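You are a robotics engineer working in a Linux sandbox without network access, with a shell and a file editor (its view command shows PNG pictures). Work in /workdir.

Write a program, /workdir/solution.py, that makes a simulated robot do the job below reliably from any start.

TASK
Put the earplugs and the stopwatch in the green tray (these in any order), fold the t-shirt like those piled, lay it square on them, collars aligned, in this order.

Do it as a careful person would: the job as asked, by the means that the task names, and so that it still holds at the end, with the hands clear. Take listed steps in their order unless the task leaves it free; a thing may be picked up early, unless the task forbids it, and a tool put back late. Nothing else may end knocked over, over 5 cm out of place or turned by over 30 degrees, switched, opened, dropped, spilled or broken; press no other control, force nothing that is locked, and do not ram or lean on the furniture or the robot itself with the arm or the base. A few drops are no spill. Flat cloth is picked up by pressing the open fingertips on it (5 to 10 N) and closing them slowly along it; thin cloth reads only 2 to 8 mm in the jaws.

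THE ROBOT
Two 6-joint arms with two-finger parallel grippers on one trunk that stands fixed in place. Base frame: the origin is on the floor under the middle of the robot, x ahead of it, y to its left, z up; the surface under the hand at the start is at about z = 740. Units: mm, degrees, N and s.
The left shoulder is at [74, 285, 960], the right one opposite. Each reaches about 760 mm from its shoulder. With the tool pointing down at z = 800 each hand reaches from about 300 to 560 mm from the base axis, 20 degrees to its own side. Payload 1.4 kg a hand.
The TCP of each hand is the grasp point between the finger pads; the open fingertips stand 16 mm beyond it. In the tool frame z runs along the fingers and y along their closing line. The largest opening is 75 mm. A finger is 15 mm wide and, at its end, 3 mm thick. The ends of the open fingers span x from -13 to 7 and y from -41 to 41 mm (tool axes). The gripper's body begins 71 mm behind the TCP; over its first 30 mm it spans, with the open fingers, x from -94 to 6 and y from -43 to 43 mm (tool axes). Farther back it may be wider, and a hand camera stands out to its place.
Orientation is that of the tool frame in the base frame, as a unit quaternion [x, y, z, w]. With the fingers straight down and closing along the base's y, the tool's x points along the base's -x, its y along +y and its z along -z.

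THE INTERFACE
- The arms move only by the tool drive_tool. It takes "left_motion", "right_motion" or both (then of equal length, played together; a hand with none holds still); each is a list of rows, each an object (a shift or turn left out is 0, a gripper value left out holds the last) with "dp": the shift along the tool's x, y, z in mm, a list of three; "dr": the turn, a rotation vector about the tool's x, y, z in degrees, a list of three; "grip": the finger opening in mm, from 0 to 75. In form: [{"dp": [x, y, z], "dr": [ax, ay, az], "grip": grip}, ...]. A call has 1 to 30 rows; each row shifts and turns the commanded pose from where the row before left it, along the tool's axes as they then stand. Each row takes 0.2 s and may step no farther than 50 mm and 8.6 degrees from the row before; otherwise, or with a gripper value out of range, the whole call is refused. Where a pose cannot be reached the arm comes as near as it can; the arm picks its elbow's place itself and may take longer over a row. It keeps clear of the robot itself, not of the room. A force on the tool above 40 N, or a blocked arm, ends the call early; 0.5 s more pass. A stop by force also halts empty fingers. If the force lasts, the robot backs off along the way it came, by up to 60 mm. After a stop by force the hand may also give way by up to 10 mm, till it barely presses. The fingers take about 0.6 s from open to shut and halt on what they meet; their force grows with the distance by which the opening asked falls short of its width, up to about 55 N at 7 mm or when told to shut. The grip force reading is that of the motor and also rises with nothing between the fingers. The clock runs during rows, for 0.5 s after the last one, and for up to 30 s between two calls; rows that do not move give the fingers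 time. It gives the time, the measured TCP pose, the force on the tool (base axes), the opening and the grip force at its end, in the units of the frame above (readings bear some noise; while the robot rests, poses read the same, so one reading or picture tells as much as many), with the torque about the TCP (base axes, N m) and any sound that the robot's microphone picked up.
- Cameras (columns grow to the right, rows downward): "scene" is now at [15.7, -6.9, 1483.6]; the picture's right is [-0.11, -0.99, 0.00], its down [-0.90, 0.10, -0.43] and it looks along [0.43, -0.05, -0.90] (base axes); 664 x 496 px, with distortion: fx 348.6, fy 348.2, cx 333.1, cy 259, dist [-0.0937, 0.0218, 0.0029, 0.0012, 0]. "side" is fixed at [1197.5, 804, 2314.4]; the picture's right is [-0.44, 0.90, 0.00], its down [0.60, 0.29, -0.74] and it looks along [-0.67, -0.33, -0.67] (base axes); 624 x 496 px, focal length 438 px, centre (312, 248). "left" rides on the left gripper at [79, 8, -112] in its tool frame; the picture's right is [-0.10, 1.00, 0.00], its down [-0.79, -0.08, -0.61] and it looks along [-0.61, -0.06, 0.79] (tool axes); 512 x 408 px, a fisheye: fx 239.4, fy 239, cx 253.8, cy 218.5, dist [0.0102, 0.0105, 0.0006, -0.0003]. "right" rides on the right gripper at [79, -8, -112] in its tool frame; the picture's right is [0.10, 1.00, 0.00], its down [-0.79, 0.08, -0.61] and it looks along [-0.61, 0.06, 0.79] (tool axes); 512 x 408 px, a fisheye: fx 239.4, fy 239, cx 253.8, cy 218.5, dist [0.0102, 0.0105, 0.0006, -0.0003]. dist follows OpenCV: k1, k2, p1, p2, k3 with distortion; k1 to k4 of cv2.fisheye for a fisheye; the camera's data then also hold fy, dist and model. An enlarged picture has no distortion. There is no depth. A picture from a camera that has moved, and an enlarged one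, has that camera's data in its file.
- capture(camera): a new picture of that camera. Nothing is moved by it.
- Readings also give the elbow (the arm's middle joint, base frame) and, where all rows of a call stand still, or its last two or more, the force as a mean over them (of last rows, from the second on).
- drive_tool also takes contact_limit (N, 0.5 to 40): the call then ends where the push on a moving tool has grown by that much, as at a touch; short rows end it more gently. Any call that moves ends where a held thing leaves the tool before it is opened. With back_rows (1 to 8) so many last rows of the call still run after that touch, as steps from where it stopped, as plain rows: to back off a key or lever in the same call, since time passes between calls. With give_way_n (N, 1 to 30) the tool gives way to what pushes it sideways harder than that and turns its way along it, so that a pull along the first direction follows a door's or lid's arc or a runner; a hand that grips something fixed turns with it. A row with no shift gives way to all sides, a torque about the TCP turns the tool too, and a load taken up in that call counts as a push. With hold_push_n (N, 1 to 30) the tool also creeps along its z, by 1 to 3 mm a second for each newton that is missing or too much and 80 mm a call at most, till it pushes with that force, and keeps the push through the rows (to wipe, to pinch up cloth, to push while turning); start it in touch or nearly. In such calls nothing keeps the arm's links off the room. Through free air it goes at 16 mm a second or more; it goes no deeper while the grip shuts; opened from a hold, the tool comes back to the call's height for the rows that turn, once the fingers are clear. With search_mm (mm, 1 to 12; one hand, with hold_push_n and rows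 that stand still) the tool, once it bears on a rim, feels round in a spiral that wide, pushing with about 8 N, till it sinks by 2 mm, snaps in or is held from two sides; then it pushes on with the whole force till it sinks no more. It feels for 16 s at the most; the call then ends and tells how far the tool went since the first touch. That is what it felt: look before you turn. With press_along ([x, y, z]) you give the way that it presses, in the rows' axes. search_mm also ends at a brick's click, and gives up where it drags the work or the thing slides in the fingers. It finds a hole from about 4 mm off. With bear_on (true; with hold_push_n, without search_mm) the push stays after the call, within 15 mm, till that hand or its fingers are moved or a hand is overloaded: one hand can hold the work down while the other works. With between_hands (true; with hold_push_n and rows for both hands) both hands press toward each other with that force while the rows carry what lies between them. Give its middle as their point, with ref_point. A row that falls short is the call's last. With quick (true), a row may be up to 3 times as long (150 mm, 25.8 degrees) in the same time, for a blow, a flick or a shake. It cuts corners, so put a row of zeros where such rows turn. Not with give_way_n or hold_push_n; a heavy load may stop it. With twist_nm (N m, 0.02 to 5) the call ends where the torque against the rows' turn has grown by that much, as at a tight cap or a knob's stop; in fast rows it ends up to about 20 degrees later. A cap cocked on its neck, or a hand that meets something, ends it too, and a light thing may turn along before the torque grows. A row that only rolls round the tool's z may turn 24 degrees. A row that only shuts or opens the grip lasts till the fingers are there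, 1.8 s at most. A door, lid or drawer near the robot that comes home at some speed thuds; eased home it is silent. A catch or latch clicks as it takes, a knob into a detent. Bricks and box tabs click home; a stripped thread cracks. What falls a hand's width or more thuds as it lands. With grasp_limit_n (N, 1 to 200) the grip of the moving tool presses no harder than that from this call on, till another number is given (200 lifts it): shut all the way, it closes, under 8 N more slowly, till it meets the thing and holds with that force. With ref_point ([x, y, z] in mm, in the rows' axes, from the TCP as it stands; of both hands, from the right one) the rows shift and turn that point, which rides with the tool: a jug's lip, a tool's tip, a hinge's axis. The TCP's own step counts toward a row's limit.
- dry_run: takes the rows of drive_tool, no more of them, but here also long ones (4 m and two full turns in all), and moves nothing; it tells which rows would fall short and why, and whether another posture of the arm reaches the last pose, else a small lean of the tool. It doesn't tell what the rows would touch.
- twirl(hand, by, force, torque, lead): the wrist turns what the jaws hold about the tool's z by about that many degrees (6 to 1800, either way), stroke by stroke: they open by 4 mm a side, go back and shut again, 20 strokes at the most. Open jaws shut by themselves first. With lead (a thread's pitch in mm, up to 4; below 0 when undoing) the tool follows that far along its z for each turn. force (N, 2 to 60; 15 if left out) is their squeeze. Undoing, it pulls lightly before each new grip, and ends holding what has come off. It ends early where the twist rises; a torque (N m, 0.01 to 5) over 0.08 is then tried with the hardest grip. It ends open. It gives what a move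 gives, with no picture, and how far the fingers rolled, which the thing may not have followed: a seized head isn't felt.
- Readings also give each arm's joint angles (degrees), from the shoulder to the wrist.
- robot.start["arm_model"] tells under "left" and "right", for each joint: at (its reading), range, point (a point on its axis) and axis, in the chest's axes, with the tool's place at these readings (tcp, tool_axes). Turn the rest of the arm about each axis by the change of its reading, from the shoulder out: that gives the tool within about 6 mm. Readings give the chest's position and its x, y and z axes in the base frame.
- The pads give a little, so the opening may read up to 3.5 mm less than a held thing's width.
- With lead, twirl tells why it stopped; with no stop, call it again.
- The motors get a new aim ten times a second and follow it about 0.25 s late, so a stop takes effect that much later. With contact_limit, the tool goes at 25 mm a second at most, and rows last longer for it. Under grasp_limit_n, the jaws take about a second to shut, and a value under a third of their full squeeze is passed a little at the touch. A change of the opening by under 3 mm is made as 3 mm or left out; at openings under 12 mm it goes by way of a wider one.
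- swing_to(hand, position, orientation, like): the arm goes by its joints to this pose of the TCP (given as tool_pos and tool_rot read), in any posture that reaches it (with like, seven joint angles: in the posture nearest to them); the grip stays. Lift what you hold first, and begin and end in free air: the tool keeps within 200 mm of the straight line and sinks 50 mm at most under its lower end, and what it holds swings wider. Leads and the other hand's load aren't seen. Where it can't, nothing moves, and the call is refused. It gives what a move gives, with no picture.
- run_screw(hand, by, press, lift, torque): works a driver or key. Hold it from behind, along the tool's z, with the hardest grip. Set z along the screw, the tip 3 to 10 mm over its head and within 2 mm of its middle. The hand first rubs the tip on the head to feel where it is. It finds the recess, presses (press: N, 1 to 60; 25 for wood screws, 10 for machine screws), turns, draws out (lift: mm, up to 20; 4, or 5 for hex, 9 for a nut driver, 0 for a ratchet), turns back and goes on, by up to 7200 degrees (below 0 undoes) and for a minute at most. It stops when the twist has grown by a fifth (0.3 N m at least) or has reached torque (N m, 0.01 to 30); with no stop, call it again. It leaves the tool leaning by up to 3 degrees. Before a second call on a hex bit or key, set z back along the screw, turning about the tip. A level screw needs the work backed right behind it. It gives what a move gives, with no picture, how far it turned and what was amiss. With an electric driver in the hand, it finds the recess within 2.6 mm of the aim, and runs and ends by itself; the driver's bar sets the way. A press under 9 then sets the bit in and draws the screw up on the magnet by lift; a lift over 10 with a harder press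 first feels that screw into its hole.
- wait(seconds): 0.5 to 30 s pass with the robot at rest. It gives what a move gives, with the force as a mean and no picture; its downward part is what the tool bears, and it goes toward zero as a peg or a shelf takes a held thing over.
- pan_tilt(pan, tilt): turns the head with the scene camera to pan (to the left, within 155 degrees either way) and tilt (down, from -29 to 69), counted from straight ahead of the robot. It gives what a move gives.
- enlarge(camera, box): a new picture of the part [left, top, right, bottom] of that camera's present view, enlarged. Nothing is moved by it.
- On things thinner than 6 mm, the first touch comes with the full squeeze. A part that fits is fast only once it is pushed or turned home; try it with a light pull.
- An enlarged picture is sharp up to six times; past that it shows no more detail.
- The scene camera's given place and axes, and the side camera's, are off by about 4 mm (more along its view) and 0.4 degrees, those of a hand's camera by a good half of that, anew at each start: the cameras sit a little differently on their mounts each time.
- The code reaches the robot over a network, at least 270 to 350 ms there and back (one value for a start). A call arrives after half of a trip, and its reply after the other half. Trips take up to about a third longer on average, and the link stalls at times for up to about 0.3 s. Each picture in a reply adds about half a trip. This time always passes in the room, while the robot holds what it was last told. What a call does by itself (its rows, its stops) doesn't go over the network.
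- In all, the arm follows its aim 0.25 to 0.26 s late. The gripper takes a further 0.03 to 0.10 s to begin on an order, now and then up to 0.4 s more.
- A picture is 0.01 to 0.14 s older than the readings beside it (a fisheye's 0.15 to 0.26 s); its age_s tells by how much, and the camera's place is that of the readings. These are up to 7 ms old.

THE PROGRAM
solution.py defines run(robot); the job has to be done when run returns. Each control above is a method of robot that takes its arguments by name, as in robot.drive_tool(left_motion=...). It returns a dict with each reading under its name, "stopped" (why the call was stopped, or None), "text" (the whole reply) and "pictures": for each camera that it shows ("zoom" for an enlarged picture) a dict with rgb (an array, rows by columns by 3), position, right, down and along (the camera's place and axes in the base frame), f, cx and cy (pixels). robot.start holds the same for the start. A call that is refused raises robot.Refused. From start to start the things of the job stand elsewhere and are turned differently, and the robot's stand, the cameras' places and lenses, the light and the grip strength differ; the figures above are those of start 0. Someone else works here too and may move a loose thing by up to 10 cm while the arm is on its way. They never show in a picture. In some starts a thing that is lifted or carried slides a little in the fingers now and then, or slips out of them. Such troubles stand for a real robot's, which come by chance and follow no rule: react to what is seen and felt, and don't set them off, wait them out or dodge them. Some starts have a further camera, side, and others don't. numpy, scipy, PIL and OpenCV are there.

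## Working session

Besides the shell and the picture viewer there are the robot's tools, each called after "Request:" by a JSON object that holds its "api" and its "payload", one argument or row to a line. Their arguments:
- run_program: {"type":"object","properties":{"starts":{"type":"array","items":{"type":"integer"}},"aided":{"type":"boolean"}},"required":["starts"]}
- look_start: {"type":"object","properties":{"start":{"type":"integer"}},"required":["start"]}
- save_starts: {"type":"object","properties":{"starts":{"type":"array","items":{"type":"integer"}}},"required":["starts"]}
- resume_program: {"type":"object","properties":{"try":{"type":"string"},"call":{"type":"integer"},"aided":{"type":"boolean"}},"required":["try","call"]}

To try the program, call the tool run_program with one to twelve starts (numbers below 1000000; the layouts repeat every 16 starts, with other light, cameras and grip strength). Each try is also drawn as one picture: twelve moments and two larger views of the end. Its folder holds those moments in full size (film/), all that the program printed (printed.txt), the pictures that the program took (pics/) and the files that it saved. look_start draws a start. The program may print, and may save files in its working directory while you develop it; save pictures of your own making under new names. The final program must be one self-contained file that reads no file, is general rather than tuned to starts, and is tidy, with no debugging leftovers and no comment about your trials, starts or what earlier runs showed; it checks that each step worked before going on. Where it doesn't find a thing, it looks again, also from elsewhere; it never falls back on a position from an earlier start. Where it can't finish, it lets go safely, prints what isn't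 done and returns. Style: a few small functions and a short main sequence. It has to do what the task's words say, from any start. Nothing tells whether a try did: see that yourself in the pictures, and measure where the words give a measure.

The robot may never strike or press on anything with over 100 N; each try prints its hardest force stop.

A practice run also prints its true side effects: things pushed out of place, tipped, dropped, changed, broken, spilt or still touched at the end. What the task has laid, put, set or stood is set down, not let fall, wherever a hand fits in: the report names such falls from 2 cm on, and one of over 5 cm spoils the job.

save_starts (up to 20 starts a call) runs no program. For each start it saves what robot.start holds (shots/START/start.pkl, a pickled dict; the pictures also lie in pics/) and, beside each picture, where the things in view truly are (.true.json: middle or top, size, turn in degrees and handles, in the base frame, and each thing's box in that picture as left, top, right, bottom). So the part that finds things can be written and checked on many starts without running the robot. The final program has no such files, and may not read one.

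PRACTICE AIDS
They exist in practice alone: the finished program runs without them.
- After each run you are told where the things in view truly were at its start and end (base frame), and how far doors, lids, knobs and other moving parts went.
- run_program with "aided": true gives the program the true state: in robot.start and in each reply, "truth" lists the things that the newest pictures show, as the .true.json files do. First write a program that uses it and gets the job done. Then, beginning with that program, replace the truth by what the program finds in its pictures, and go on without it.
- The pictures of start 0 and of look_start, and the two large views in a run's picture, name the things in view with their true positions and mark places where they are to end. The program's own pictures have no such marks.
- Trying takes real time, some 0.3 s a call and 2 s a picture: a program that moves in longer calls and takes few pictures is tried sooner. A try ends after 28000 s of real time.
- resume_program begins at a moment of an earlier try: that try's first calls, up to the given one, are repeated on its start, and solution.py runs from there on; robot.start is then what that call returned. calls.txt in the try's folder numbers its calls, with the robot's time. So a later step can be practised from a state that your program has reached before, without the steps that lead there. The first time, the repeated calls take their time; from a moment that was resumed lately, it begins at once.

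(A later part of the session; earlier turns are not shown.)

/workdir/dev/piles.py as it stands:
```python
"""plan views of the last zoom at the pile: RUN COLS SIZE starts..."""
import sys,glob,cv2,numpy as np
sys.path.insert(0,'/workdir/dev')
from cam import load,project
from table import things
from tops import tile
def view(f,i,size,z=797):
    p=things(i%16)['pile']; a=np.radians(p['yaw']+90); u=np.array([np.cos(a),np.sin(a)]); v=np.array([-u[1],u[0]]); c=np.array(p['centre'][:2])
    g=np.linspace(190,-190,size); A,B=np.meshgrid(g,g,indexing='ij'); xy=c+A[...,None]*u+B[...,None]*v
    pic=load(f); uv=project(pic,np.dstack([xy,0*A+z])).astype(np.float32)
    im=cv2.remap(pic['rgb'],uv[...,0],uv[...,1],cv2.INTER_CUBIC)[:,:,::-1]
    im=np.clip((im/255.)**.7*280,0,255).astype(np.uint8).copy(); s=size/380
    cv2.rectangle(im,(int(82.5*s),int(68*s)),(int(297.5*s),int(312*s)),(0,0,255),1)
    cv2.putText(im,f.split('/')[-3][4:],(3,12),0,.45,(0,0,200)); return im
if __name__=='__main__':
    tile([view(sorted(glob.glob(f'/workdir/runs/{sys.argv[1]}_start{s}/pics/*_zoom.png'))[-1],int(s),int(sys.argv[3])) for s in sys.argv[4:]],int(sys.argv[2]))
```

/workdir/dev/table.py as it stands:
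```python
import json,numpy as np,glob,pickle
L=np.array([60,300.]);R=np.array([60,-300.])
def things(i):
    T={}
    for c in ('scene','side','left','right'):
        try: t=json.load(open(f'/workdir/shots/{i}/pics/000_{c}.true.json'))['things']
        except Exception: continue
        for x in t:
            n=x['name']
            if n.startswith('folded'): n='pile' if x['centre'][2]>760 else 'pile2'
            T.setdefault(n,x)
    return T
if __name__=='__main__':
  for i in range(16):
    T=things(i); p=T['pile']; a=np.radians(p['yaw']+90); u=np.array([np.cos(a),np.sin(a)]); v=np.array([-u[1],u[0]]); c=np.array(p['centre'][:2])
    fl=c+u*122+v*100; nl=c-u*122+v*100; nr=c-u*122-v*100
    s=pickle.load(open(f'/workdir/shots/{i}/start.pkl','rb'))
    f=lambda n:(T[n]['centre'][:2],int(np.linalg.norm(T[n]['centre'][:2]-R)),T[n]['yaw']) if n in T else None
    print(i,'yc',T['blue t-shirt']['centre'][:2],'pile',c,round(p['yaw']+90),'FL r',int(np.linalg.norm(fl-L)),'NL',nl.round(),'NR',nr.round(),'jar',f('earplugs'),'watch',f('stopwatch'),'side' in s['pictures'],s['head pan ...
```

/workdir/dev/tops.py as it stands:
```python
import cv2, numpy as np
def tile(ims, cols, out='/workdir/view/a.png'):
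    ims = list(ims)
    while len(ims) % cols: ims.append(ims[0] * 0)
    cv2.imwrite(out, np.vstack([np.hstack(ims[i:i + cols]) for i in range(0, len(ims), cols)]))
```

View /workdir/view/a.png

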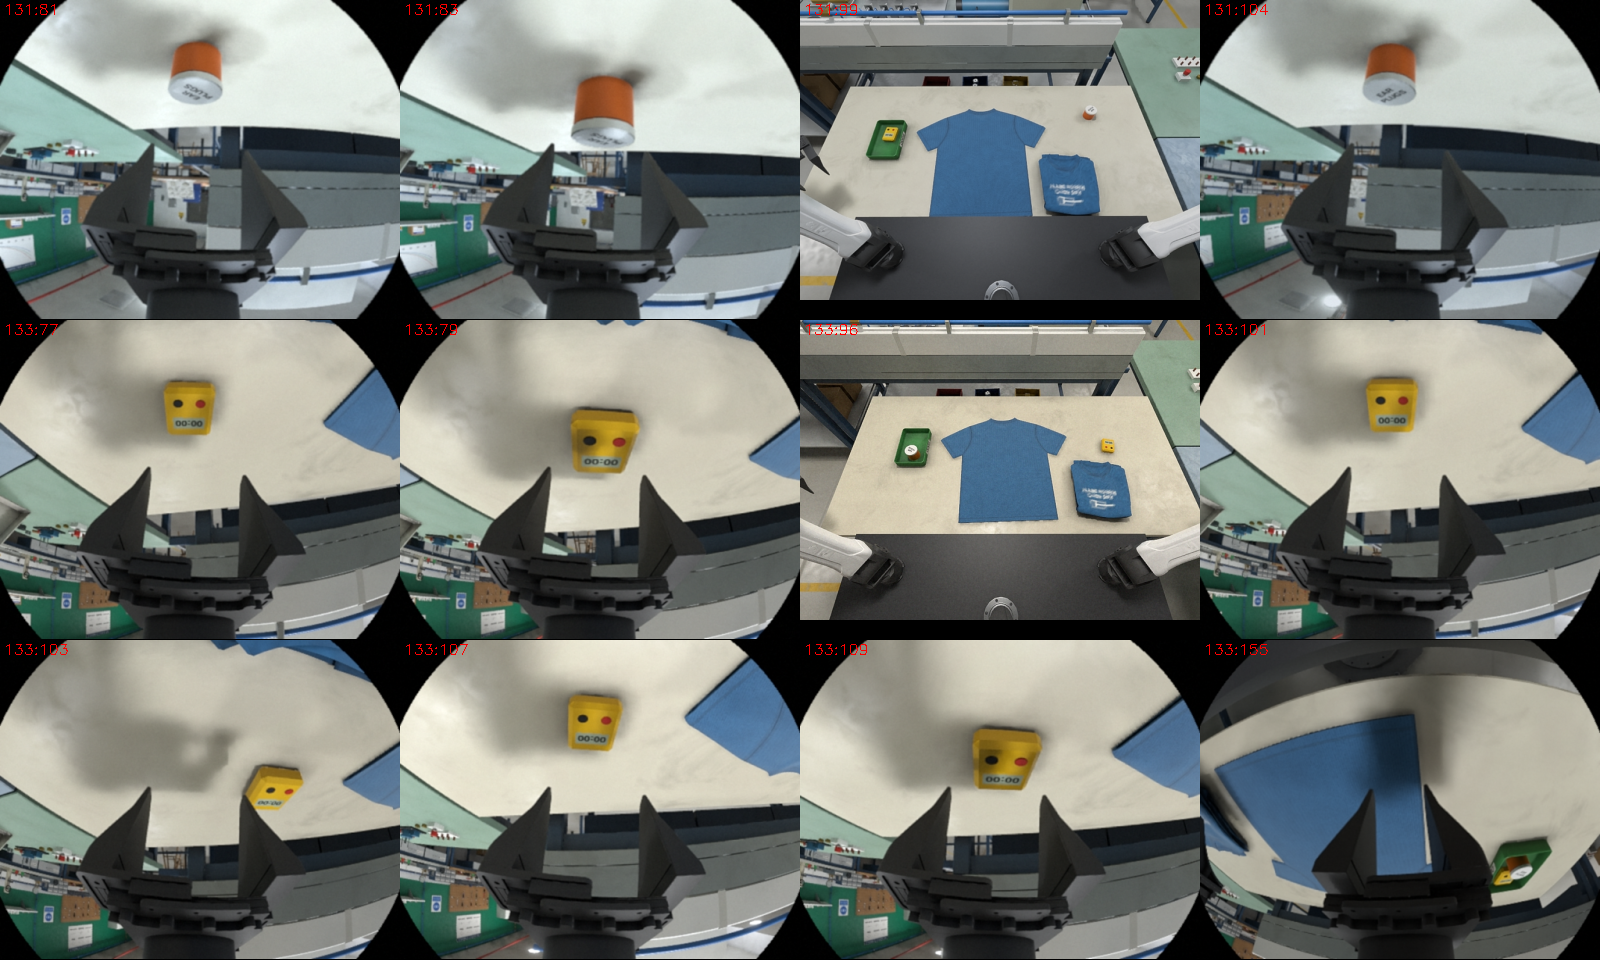

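Request:
{"api": "run_program", "payload": {
  "starts": [134,135,136,137,138,139,140,141,142,143,144,149]
}}

```text
start 134: the program ran to its end; ended at 371 s after 172 calls; force stops 0; side effects: none; picture: runs/040_start134/film.png
truly, at the start (base frame, mm): earplugs middle [702.0, -249.0, 762.0], turned -159.0 degrees; odds tray top [505.0, 470.0, 744.0], turned 0.0 degrees; stopwatch middle [543.0, -313.0, 750.0], turned -127.0 degrees; blue t-shirt middle [444.0, 80.0, 742.0], its own corners (two of the hem, then the upper outer ends) [[191.0, -111.0, 742.0], [178.0, 253.0, 742.0], [561.0, 359.0, 743.0], [580.0, -190.0, 743.0]], the middle of its top edge [668.0, 88.0, 742.0], 100% lying open; folded blue t-shirt middle [312.0, -266.0, 771.0], turned -88.0 degrees; folded blue t-shirt middle [322.0, -273.0, 750.0], turned -90.0 degrees; green tray middle [505.0, 470.0, 757.0], turned 0.0 degrees; plug-on coil middle [162.0, -860.0, 753.0], turned -90.0 degrees
truly, at the end (base frame, mm): earplugs middle [463.0, 473.0, 766.0], turned -96.0 degrees; odds tray top [505.0, 470.0, 744.0], turned 0.0 degrees; stopwatch middle [538.0, 474.0, 754.0], turned -93.0 degrees; blue t-shirt middle [310.0, -278.0, 795.0], its own corners (two of the hem, then the upper outer ends) [[408.0, -200.0, 787.0], [383.0, -365.0, 787.0], [353.0, -244.0, 795.0], [341.0, -270.0, 792.0]], the middle of its top edge [433.0, -281.0, 781.0], 27% lying open; plug-on coil middle [162.0, -860.0, 753.0], turned -90.0 degrees; green tray middle [505.0, 470.0, 757.0], turned 0.0 degrees; plug-on coil middle [162.0, -915.0, 753.0], turned -82.0 degrees; plug-on coil middle [162.0, -973.0, 753.0], turned -96.0 degrees; folded blue t-shirt middle [312.0, -266.0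, 771.0], turned -88.0 degrees; folded blue t-shirt middle [322.0, -273.0, 750.0], turned -90.0 degrees

start 135: the program ran to its end; ended at 390 s after 185 calls; force stops 0; side effects: none; picture: runs/040_start135/film.png
truly, at the start (base frame, mm): earplugs middle [561.0, -399.0, 762.0], turned 136.0 degrees; odds tray top [505.0, 370.0, 744.0], turned 0.0 degrees; stopwatch middle [697.0, -322.0, 750.0], turned 90.0 degrees; blue t-shirt middle [444.0, -20.0, 742.0], its own corners (two of the hem, then the upper outer ends) [[191.0, -211.0, 742.0], [178.0, 153.0, 742.0], [561.0, 259.0, 743.0], [580.0, -290.0, 743.0]], the middle of its top edge [668.0, -12.0, 742.0], 100% lying open; folded blue t-shirt middle [303.0, -379.0, 771.0], turned -80.0 degrees; folded blue t-shirt middle [316.0, -377.0, 750.0], turned -82.0 degrees
truly, at the end (base frame, mm): earplugs middle [467.0, 369.0, 766.0], turned -116.0 degrees; odds tray top [505.0, 370.0, 744.0], turned 0.0 degrees; stopwatch middle [539.0, 372.0, 754.0], turned -90.0 degrees; blue t-shirt middle [300.0, -364.0, 795.0], its own corners (two of the hem, then the upper outer ends) [[376.0, -273.0, 783.0], [416.0, -426.0, 788.0], [340.0, -331.0, 802.0], [315.0, -348.0, 786.0]], the middle of its top edge [418.0, -347.0, 782.0], 28% lying open; folded blue t-shirt middle [303.0, -378.0, 771.0], turned -80.0 degrees; folded blue t-shirt middle [317.0, -377.0, 750.0], turned -82.0 degrees; green tray middle [505.0, 370.0, 757.0], turned 0.0 degrees; plug-on coil middle [162.0, -960.0, 753.0], turned -90.0 degrees

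start 136: the program ran to its end; ended at 370 s after 177 calls; force stops 0; side effects: none; picture: runs/040_start136/film.png
truly, at the start (base frame, mm): earplugs middle [699.0, -217.0, 762.0], turned 91.0 degrees; odds tray top [505.0, 470.0, 744.0], turned 0.0 degrees; stopwatch middle [505.0, -251.0, 750.0], turned -76.0 degrees; blue t-shirt middle [444.0, 80.0, 742.0], its own corners (two of the hem, then the upper outer ends) [[191.0, -111.0, 742.0], [178.0, 253.0, 742.0], [561.0, 359.0, 743.0], [580.0, -190.0, 743.0]], the middle of its top edge [668.0, 88.0, 742.0], 100% lying open; folded blue t-shirt middle [291.0, -253.0, 771.0], turned -85.0 degrees; folded blue t-shirt middle [305.0, -256.0, 750.0], turned -87.0 degrees; green tray middle [505.0, 470.0, 757.0], turned 0.0 degrees; plug-on coil middle [162.0, -860.0, 753.0], turned -90.0 degrees
truly, at the end (base frame, mm): earplugs middle [467.0, 472.0, 766.0], turned 154.0 degrees; odds tray top [505.0, 470.0, 744.0], turned 0.0 degrees; stopwatch middle [539.0, 470.0, 754.0], turned -91.0 degrees; blue t-shirt middle [283.0, -252.0, 794.0], its own corners (two of the hem, then the upper outer ends) [[383.0, -170.0, 792.0], [389.0, -326.0, 794.0], [310.0, -215.0, 801.0], [302.0, -222.0, 787.0]], the middle of its top edge [398.0, -237.0, 789.0], 28% lying open; plug-on coil middle [162.0, -860.0, 753.0], turned -90.0 degrees; green tray middle [505.0, 470.0, 757.0], turned 0.0 degrees; plug-on coil middle [162.0, -915.0, 753.0], turned -82.0 degrees; folded blue t-shirt middle [291.0, -253.0, 771.0], turned -84.0 degrees; folded blue t-shirt middle [305.0, -256.0, 750.0], turned -87.0 degrees; plug-on coil middle [162.0, -973.0, 753.0], turned -96.0 degrees

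start 137: the program ran to its end; ended at 370 s after 172 calls; force stops 0; side effects: none; picture: runs/040_start137/film.png
truly, at the start (base frame, mm): earplugs middle [708.0, -242.0, 762.0], turned -101.0 degrees; odds tray top [505.0, 470.0, 744.0], turned 0.0 degrees; stopwatch middle [533.0, -452.0, 750.0], turned 119.0 degrees; blue t-shirt middle [444.0, 80.0, 742.0], its own corners (two of the hem, then the upper outer ends) [[191.0, -111.0, 742.0], [178.0, 253.0, 742.0], [561.0, 359.0, 743.0], [580.0, -190.0, 743.0]], the middle of its top edge [668.0, 88.0, 742.0], 100% lying open; folded blue t-shirt middle [307.0, -261.0, 771.0], turned -84.0 degrees; folded blue t-shirt middle [321.0, -264.0, 750.0], turned -87.0 degrees; plug-on coil middle [162.0, -860.0, 753.0], turned -90.0 degrees
truly, at the end (base frame, mm): earplugs middle [470.0, 474.0, 766.0], turned -37.0 degrees; odds tray top [505.0, 470.0, 744.0], turned 0.0 degrees; stopwatch middle [534.0, 476.0, 754.0], turned 89.0 degrees; blue t-shirt middle [275.0, -245.0, 800.0], its own corners (two of the hem, then the upper outer ends) [[368.0, -195.0, 783.0], [256.0, -182.0, 783.0], [273.0, -340.0, 782.0], [342.0, -196.0, 782.0]], the middle of its top edge [417.0, -259.0, 783.0], 27% lying open; plug-on coil middle [162.0, -860.0, 753.0], turned -90.0 degrees; green tray middle [505.0, 470.0, 757.0], turned 0.0 degrees; plug-on coil middle [162.0, -915.0, 753.0], turned -82.0 degrees; folded blue t-shirt middle [307.0, -261.0, 771.0], turned -84.0 degrees; folded blue t-shirt middle [321.0, -264.0, 750.0], turned -87.0 degrees; plug-on coil middle [162.0, -973.0, 753.0], turned -96.0 degrees

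start 138: the program ran to its end; ended at 365 s after 167 calls; force stops 0; side effects: none; picture: runs/040_start138/film.png
truly, at the start (base frame, mm): earplugs middle [759.0, -222.0, 762.0], turned 80.0 degrees; odds tray top [505.0, 470.0, 744.0], turned 0.0 degrees; stopwatch middle [518.0, -434.0, 750.0], turned -42.0 degrees; blue t-shirt middle [444.0, 80.0, 742.0], its own corners (two of the hem, then the upper outer ends) [[191.0, -111.0, 742.0], [178.0, 253.0, 742.0], [561.0, 359.0, 743.0], [580.0, -190.0, 743.0]], the middle of its top edge [668.0, 88.0, 742.0], 100% lying open; folded blue t-shirt middle [302.0, -283.0, 771.0], turned -91.0 degrees; folded blue t-shirt middle [311.0, -292.0, 750.0], turned -93.0 degrees; plug-on coil middle [162.0, -860.0, 753.0], turned -90.0 degrees; green tray middle [505.0, 470.0, 757.0], turned 0.0 degrees
truly, at the end (base frame, mm): earplugs middle [462.0, 469.0, 766.0], turned 141.0 degrees; odds tray top [505.0, 470.0, 744.0], turned 0.0 degrees; stopwatch middle [541.0, 470.0, 754.0], turned -92.0 degrees; blue t-shirt middle [297.0, -294.0, 794.0], its own corners (two of the hem, then the upper outer ends) [[394.0, -211.0, 788.0], [398.0, -372.0, 787.0], [335.0, -254.0, 797.0], [326.0, -301.0, 791.0]], the middle of its top edge [408.0, -286.0, 789.0], 26% lying open; plug-on coil middle [162.0, -860.0, 753.0], turned -90.0 degrees; green tray middle [505.0, 470.0, 757.0], turned 0.0 degrees; plug-on coil middle [162.0, -915.0, 753.0], turned -82.0 degrees; folded blue t-shirt middle [302.0, -282.0, 771.0], turned -90.0 degrees; folded blue t-shirt middle [311.0, -290.0, 750.0], turned -93.0 degrees; plug-on coil middle [162.0, -973.0, 753.0], turned -96.0 degrees

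start 139: the program ran to its end; ended at 385 s after 177 calls; force stops 0; side effects: none; picture: runs/040_start139/film.png
truly, at the start (base frame, mm): earplugs middle [555.0, -331.0, 762.0], turned -1.0 degrees; odds tray top [555.0, 470.0, 744.0], turned 0.0 degrees; stopwatch middle [561.0, -462.0, 750.0], turned 17.0 degrees; blue t-shirt middle [494.0, 80.0, 742.0], its own corners (two of the hem, then the upper outer ends) [[241.0, -111.0, 742.0], [228.0, 253.0, 742.0], [611.0, 359.0, 743.0], [630.0, -190.0, 743.0]], the middle of its top edge [718.0, 88.0, 742.0], 100% lying open; folded blue t-shirt middle [347.0, -315.0, 771.0], turned -96.0 degrees; folded blue t-shirt middle [356.0, -328.0, 750.0], turned -98.0 degrees
truly, at the end (base frame, mm): earplugs middle [511.0, 469.0, 766.0], turned 6.0 degrees; odds tray top [555.0, 470.0, 744.0], turned 0.0 degrees; stopwatch middle [580.0, 469.0, 754.0], turned 92.0 degrees; blue t-shirt middle [349.0, -320.0, 794.0], its own corners (two of the hem, then the upper outer ends) [[456.0, -245.0, 787.0], [430.0, -425.0, 787.0], [404.0, -296.0, 798.0], [385.0, -308.0, 786.0]], the middle of its top edge [464.0, -333.0, 782.0], 28% lying open; plug-on coil middle [212.0, -860.0, 753.0], turned -90.0 degrees; plug-on coil middle [212.0, -915.0, 753.0], turned -82.0 degrees; green tray middle [555.0, 470.0, 757.0], turned 0.0 degrees; folded blue t-shirt middle [347.0, -314.0, 771.0], turned -95.0 degrees; folded blue t-shirt middle [356.0, -328.0, 750.0], turned -98.0 degrees; plug-on coil middle [212.0, -973.0, 753.0], turned -96.0 degrees; plug-on coil middle [212.0, -1028.0, 753.0], turned -86.0 degrees

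start 140: the program ran to its end; ended at 357 s after 166 calls; force stops 0; side effects: none; picture: runs/040_start140/film.png
truly, at the start (base frame, mm): earplugs middle [708.0, -354.0, 762.0], turned -62.0 degrees; odds tray top [505.0, 370.0, 744.0], turned 0.0 degrees; stopwatch middle [534.0, -364.0, 750.0], turned -90.0 degrees; blue t-shirt middle [444.0, -20.0, 742.0], its own corners (two of the hem, then the upper outer ends) [[191.0, -211.0, 742.0], [178.0, 153.0, 742.0], [561.0, 259.0, 743.0], [580.0, -290.0, 743.0]], the middle of its top edge [668.0, -12.0, 742.0], 100% lying open; folded blue t-shirt middle [297.0, -413.0, 771.0], turned -94.0 degrees; folded blue t-shirt middle [306.0, -425.0, 750.0], turned -96.0 degrees
truly, at the end (base frame, mm): earplugs middle [461.0, 375.0, 766.0], turned 33.0 degrees; odds tray top [505.0, 370.0, 744.0], turned 0.0 degrees; stopwatch middle [533.0, 375.0, 754.0], turned 90.0 degrees; blue t-shirt middle [302.0, -419.0, 794.0], its own corners (two of the hem, then the upper outer ends) [[405.0, -337.0, 786.0], [394.0, -513.0, 786.0], [358.0, -398.0, 799.0], [326.0, -403.0, 790.0]], the middle of its top edge [417.0, -426.0, 789.0], 27% lying open; folded blue t-shirt middle [297.0, -412.0, 771.0], turned -93.0 degrees; folded blue t-shirt middle [306.0, -423.0, 750.0], turned -95.0 degrees; green tray middle [505.0, 370.0, 757.0], turned 0.0 degrees; plug-on coil middle [162.0, -960.0, 753.0], turned -90.0 degrees

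start 141: the program ran to its end; ended at 354 s after 165 calls; force stops 0; side effects: none; picture: runs/040_start141/film.png
truly, at the start (base frame, mm): earplugs middle [772.0, -371.0, 762.0], turned 26.0 degrees; odds tray top [505.0, 320.0, 744.0], turned 0.0 degrees; stopwatch middle [550.0, -468.0, 750.0], turned -4.0 degrees; blue t-shirt middle [444.0, -70.0, 742.0], its own corners (two of the hem, then the upper outer ends) [[191.0, -261.0, 742.0], [178.0, 103.0, 742.0], [561.0, 209.0, 743.0], [580.0, -340.0, 743.0]], the middle of its top edge [668.0, -62.0, 742.0], 100% lying open; folded blue t-shirt middle [327.0, -453.0, 771.0], turned -91.0 degrees; folded blue t-shirt middle [336.0, -462.0, 750.0], turned -94.0 degrees; green tray middle [505.0, 320.0, 757.0], turned 0.0 degrees
truly, at the end (base frame, mm): earplugs middle [464.0, 319.0, 766.0], turned 130.0 degrees; odds tray top [505.0, 320.0, 744.0], turned 0.0 degrees; stopwatch middle [536.0, 321.0, 754.0], turned -87.0 degrees; blue t-shirt middle [324.0, -442.0, 795.0], its own corners (two of the hem, then the upper outer ends) [[428.0, -373.0, 787.0], [422.0, -538.0, 789.0], [364.0, -418.0, 798.0], [343.0, -434.0, 786.0]], the middle of its top edge [439.0, -461.0, 790.0], 27% lying open; folded blue t-shirt middle [328.0, -451.0, 771.0], turned -90.0 degrees; folded blue t-shirt middle [337.0, -460.0, 750.0], turned -93.0 degrees; green tray middle [505.0, 320.0, 757.0], turned 0.0 degrees; plug-on coil middle [162.0, -1010.0, 753.0], turned -90.0 degrees

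start 142: the program ran to its end; ended at 365 s after 166 calls; force stops 0; side effects: none; picture: runs/040_start142/film.png
truly, at the start (base frame, mm): earplugs middle [535.0, -560.0, 762.0], turned 6.0 degrees; odds tray top [505.0, 320.0, 744.0], turned 0.0 degrees; stopwatch middle [537.0, -395.0, 750.0], turned -138.0 degrees; blue t-shirt middle [444.0, -70.0, 742.0], its own corners (two of the hem, then the upper outer ends) [[191.0, -261.0, 742.0], [178.0, 103.0, 742.0], [561.0, 209.0, 743.0], [580.0, -340.0, 743.0]], the middle of its top edge [668.0, -62.0, 742.0], 100% lying open; folded blue t-shirt middle [300.0, -392.0, 771.0], turned -90.0 degrees; folded blue t-shirt middle [309.0, -401.0, 750.0], turned -93.0 degrees; green tray middle [505.0, 320.0, 757.0], turned 0.0 degrees
truly, at the end (base frame, mm): earplugs middle [455.0, 317.0, 766.0], turned 141.0 degrees; odds tray top [505.0, 320.0, 744.0], turned 0.0 degrees; stopwatch middle [537.0, 321.0, 754.0], turned 95.0 degrees; blue t-shirt middle [302.0, -386.0, 794.0], its own corners (two of the hem, then the upper outer ends) [[401.0, -302.0, 787.0], [405.0, -473.0, 788.0], [346.0, -353.0, 799.0], [327.0, -371.0, 786.0]], the middle of its top edge [422.0, -402.0, 787.0], 29% lying open; folded blue t-shirt middle [300.0, -391.0, 771.0], turned -89.0 degrees; folded blue t-shirt middle [310.0, -399.0, 750.0], turned -92.0 degrees; green tray middle [505.0, 320.0, 757.0], turned 0.0 degrees

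start 143: the program ran to its end; ended at 392 s after 187 calls; force stops 0; side effects: none; picture: runs/040_start143/film.png
truly, at the start (base frame, mm): earplugs middle [689.0, -348.0, 762.0], turned 107.0 degrees; odds tray top [505.0, 470.0, 744.0], turned 0.0 degrees; stopwatch middle [464.0, -489.0, 750.0], turned 71.0 degrees; blue t-shirt middle [444.0, 80.0, 742.0], its own corners (two of the hem, then the upper outer ends) [[191.0, -111.0, 742.0], [178.0, 253.0, 742.0], [561.0, 359.0, 743.0], [580.0, -190.0, 743.0]], the middle of its top edge [668.0, 88.0, 742.0], 100% lying open; folded blue t-shirt middle [335.0, -284.0, 771.0], turned -107.0 degrees; folded blue t-shirt middle [341.0, -295.0, 750.0], turned -110.0 degrees; plug-on coil middle [162.0, -860.0, 753.0], turned -90.0 degrees; plug-on coil middle [162.0, -915.0, 753.0], turned -82.0 degrees
truly, at the end (base frame, mm): earplugs middle [463.0, 468.0, 766.0], turned 179.0 degrees; odds tray top [505.0, 470.0, 744.0], turned 0.0 degrees; stopwatch middle [533.0, 470.0, 754.0], turned 92.0 degrees; blue t-shirt middle [328.0, -277.0, 795.0], its own corners (two of the hem, then the upper outer ends) [[440.0, -240.0, 787.0], [395.0, -378.0, 787.0], [381.0, -251.0, 805.0], [322.0, -229.0, 801.0]], the middle of its top edge [440.0, -323.0, 783.0], 28% lying open; plug-on coil middle [162.0, -860.0, 753.0], turned -90.0 degrees; green tray middle [505.0, 470.0, 757.0], turned 0.0 degrees; plug-on coil middle [162.0, -915.0, 753.0], turned -82.0 degrees; folded blue t-shirt middle [335.0, -284.0, 771.0], turned -107.0 degrees; folded blue t-shirt middle [341.0, -295.0, 750.0], turned -110.0 degrees; plug-on coil middle [162.0, -973.0, 753.0], turned -96.0 degrees

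start 144: the program ran to its end; ended at 353 s after 165 calls; force stops 0; side effects: none; picture: runs/040_start144/film.png
truly, at the start (base frame, mm): earplugs middle [576.0, -532.0, 762.0], turned -110.0 degrees; odds tray top [505.0, 320.0, 744.0], turned 0.0 degrees; stopwatch middle [500.0, -392.0, 750.0], turned 13.0 degrees; blue t-shirt middle [444.0, -70.0, 742.0], its own corners (two of the hem, then the upper outer ends) [[191.0, -261.0, 742.0], [178.0, 103.0, 742.0], [561.0, 209.0, 743.0], [580.0, -340.0, 743.0]], the middle of its top edge [668.0, -62.0, 742.0], 100% lying open; folded blue t-shirt middle [303.0, -453.0, 771.0], turned -89.0 degrees; folded blue t-shirt middle [312.0, -460.0, 750.0], turned -91.0 degrees; green tray middle [505.0, 320.0, 757.0], turned 0.0 degrees
truly, at the end (base frame, mm): earplugs middle [461.0, 322.0, 766.0], turned 13.0 degrees; odds tray top [505.0, 320.0, 744.0], turned 0.0 degrees; stopwatch middle [532.0, 325.0, 754.0], turned -89.0 degrees; blue t-shirt middle [306.0, -443.0, 795.0], its own corners (two of the hem, then the upper outer ends) [[404.0, -358.0, 787.0], [418.0, -522.0, 788.0], [339.0, -416.0, 793.0], [327.0, -446.0, 786.0]], the middle of its top edge [419.0, -446.0, 790.0], 27% lying open; folded blue t-shirt middle [304.0, -449.0, 771.0], turned -86.0 degrees; folded blue t-shirt middle [316.0, -453.0, 750.0], turned -88.0 degrees; green tray middle [505.0, 320.0, 757.0], turned 0.0 degrees; plug-on coil middle [162.0, -1010.0, 753.0], turned -90.0 degrees

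start 149: the program ran to its end; ended at 384 s after 185 calls; force stops 0; side effects: none; picture: runs/040_start149/film.png
truly, at the start (base frame, mm): earplugs middle [577.0, -360.0, 762.0], turned -34.0 degrees; odds tray top [555.0, 370.0, 744.0], turned 0.0 degrees; stopwatch middle [571.0, -466.0, 750.0], turned -107.0 degrees; blue t-shirt middle [494.0, -20.0, 742.0], its own corners (two of the hem, then the upper outer ends) [[241.0, -211.0, 742.0], [228.0, 153.0, 742.0], [611.0, 259.0, 743.0], [630.0, -290.0, 743.0]], the middle of its top edge [718.0, -12.0, 742.0], 100% lying open; folded blue t-shirt middle [360.0, -378.0, 771.0], turned -95.0 degrees; folded blue t-shirt middle [369.0, -391.0, 750.0], turned -98.0 degrees; green tray middle [555.0, 370.0, 757.0], turned 0.0 degrees; plug-on coil middle [212.0, -960.0, 753.0], turned -90.0 degrees
truly, at the end (base frame, mm): earplugs middle [520.0, 371.0, 766.0], turned 60.0 degrees; odds tray top [555.0, 370.0, 744.0], turned 0.0 degrees; stopwatch middle [584.0, 374.0, 754.0], turned -89.0 degrees; blue t-shirt middle [357.0, -370.0, 795.0], its own corners (two of the hem, then the upper outer ends) [[443.0, -292.0, 788.0], [439.0, -466.0, 788.0], [398.0, -330.0, 801.0], [366.0, -346.0, 796.0]], the middle of its top edge [482.0, -399.0, 781.0], 28% lying open; folded blue t-shirt middle [360.0, -378.0, 771.0], turned -95.0 degrees; folded blue t-shirt middle [369.0, -391.0, 750.0], turned -98.0 degrees; plug-on coil middle [212.0, -960.0, 753.0], turned -90.0 degrees; green tray middle [555.0, 370.0, 757.0], turned 0.0 degrees; plug-on coil middle [212.0, -1015.0, 753.0], turned -82.0 degrees
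```

```bash
cd /workdir/dev; python piles.py 040 4 380 134 135 136 137 138 139 140 141 142 143 144 149; ls ../runs/040_start137 ../runs/040_start137/pics; cat ../runs/040_start137/printed.txt
```

```text
../runs/040_start137:
calls.txt
film
film.png
pics
printed.txt
solution.py

../runs/040_start137/pics:
000_left.json
000_left.png
000_right.json
000_right.png
000_scene.json
000_scene.png
000_side.json
000_side.png
004_scene.json
004_scene.png
005_zoom.json
005_zoom.png
006_zoom.json
006_zoom.png
007_zoom.json
007_zoom.png
008_zoom.json
008_zoom.png
009_zoom.json
009_zoom.png
010_zoom.json
010_zoom.png
011_zoom.json
011_zoom.png
013_zoom.json
013_zoom.png
014_zoom.json
014_zoom.png
015_zoom.json
015_zoom.png
016_zoom.json
016_zoom.png
019_right.json
019_right.png
021_right.json
021_right.png
040_zoom.json
040_zoom.png
041_zoom.json
041_zoom.png
042_zoom.json
042_zoom.png
043_zoom.json
043_zoom.png
045_zoom.json
045_zoom.png
047_left.json
047_left.png
050_left.json
050_left.png
058_left.json
058_left.png
067_zoom.json
067_zoom.png
068_zoom.json
068_zoom.png
069_zoom.json
069_zoom.png
070_zoom.json
070_zoom.png
071_zoom.json
071_zoom.png
072_zoom.json
072_zoom.png
073_zoom.json
073_zoom.png
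075_zoom.json
075_zoom.png
076_zoom.json
076_zoom.png
079_right.json
079_right.png
081_right.json
081_right.png
098_zoom.json
098_zoom.png
099_zoom.json
099_zoom.png
100_zoom.json
100_zoom.png
101_zoom.json
101_zoom.png
102_zoom.json
102_zoom.png
105_left.json
105_left.png
107_left.json
107_left.png
113_left.json
113_left.png
121_zoom.json
121_zoom.png
123_zoom.json
123_zoom.png
124_zoom.json
124_zoom.png
125_zoom.json
125_zoom.png
126_zoom.json
126_zoom.png
128_left.json
128_left.png
138_zoom.json
138_zoom.png
140_right.json
140_right.png
150_zoom.json
150_zoom.png
153_left.json
153_left.png
154_right.json
154_right.png
160_zoom.json
160_zoom.png
164_zoom.json
164_zoom.png
169_zoom.json
169_zoom.png
170_zoom.json
170_zoom.png
172_left.json
172_left.png
183_zoom.json
183_zoom.png
184_zoom.json
184_zoom.png
185_zoom.json
185_zoom.png
187_left.json
187_left.png
188_right.json
188_right.png
206_zoom.json
206_zoom.png
207_zoom.json
207_zoom.png
```

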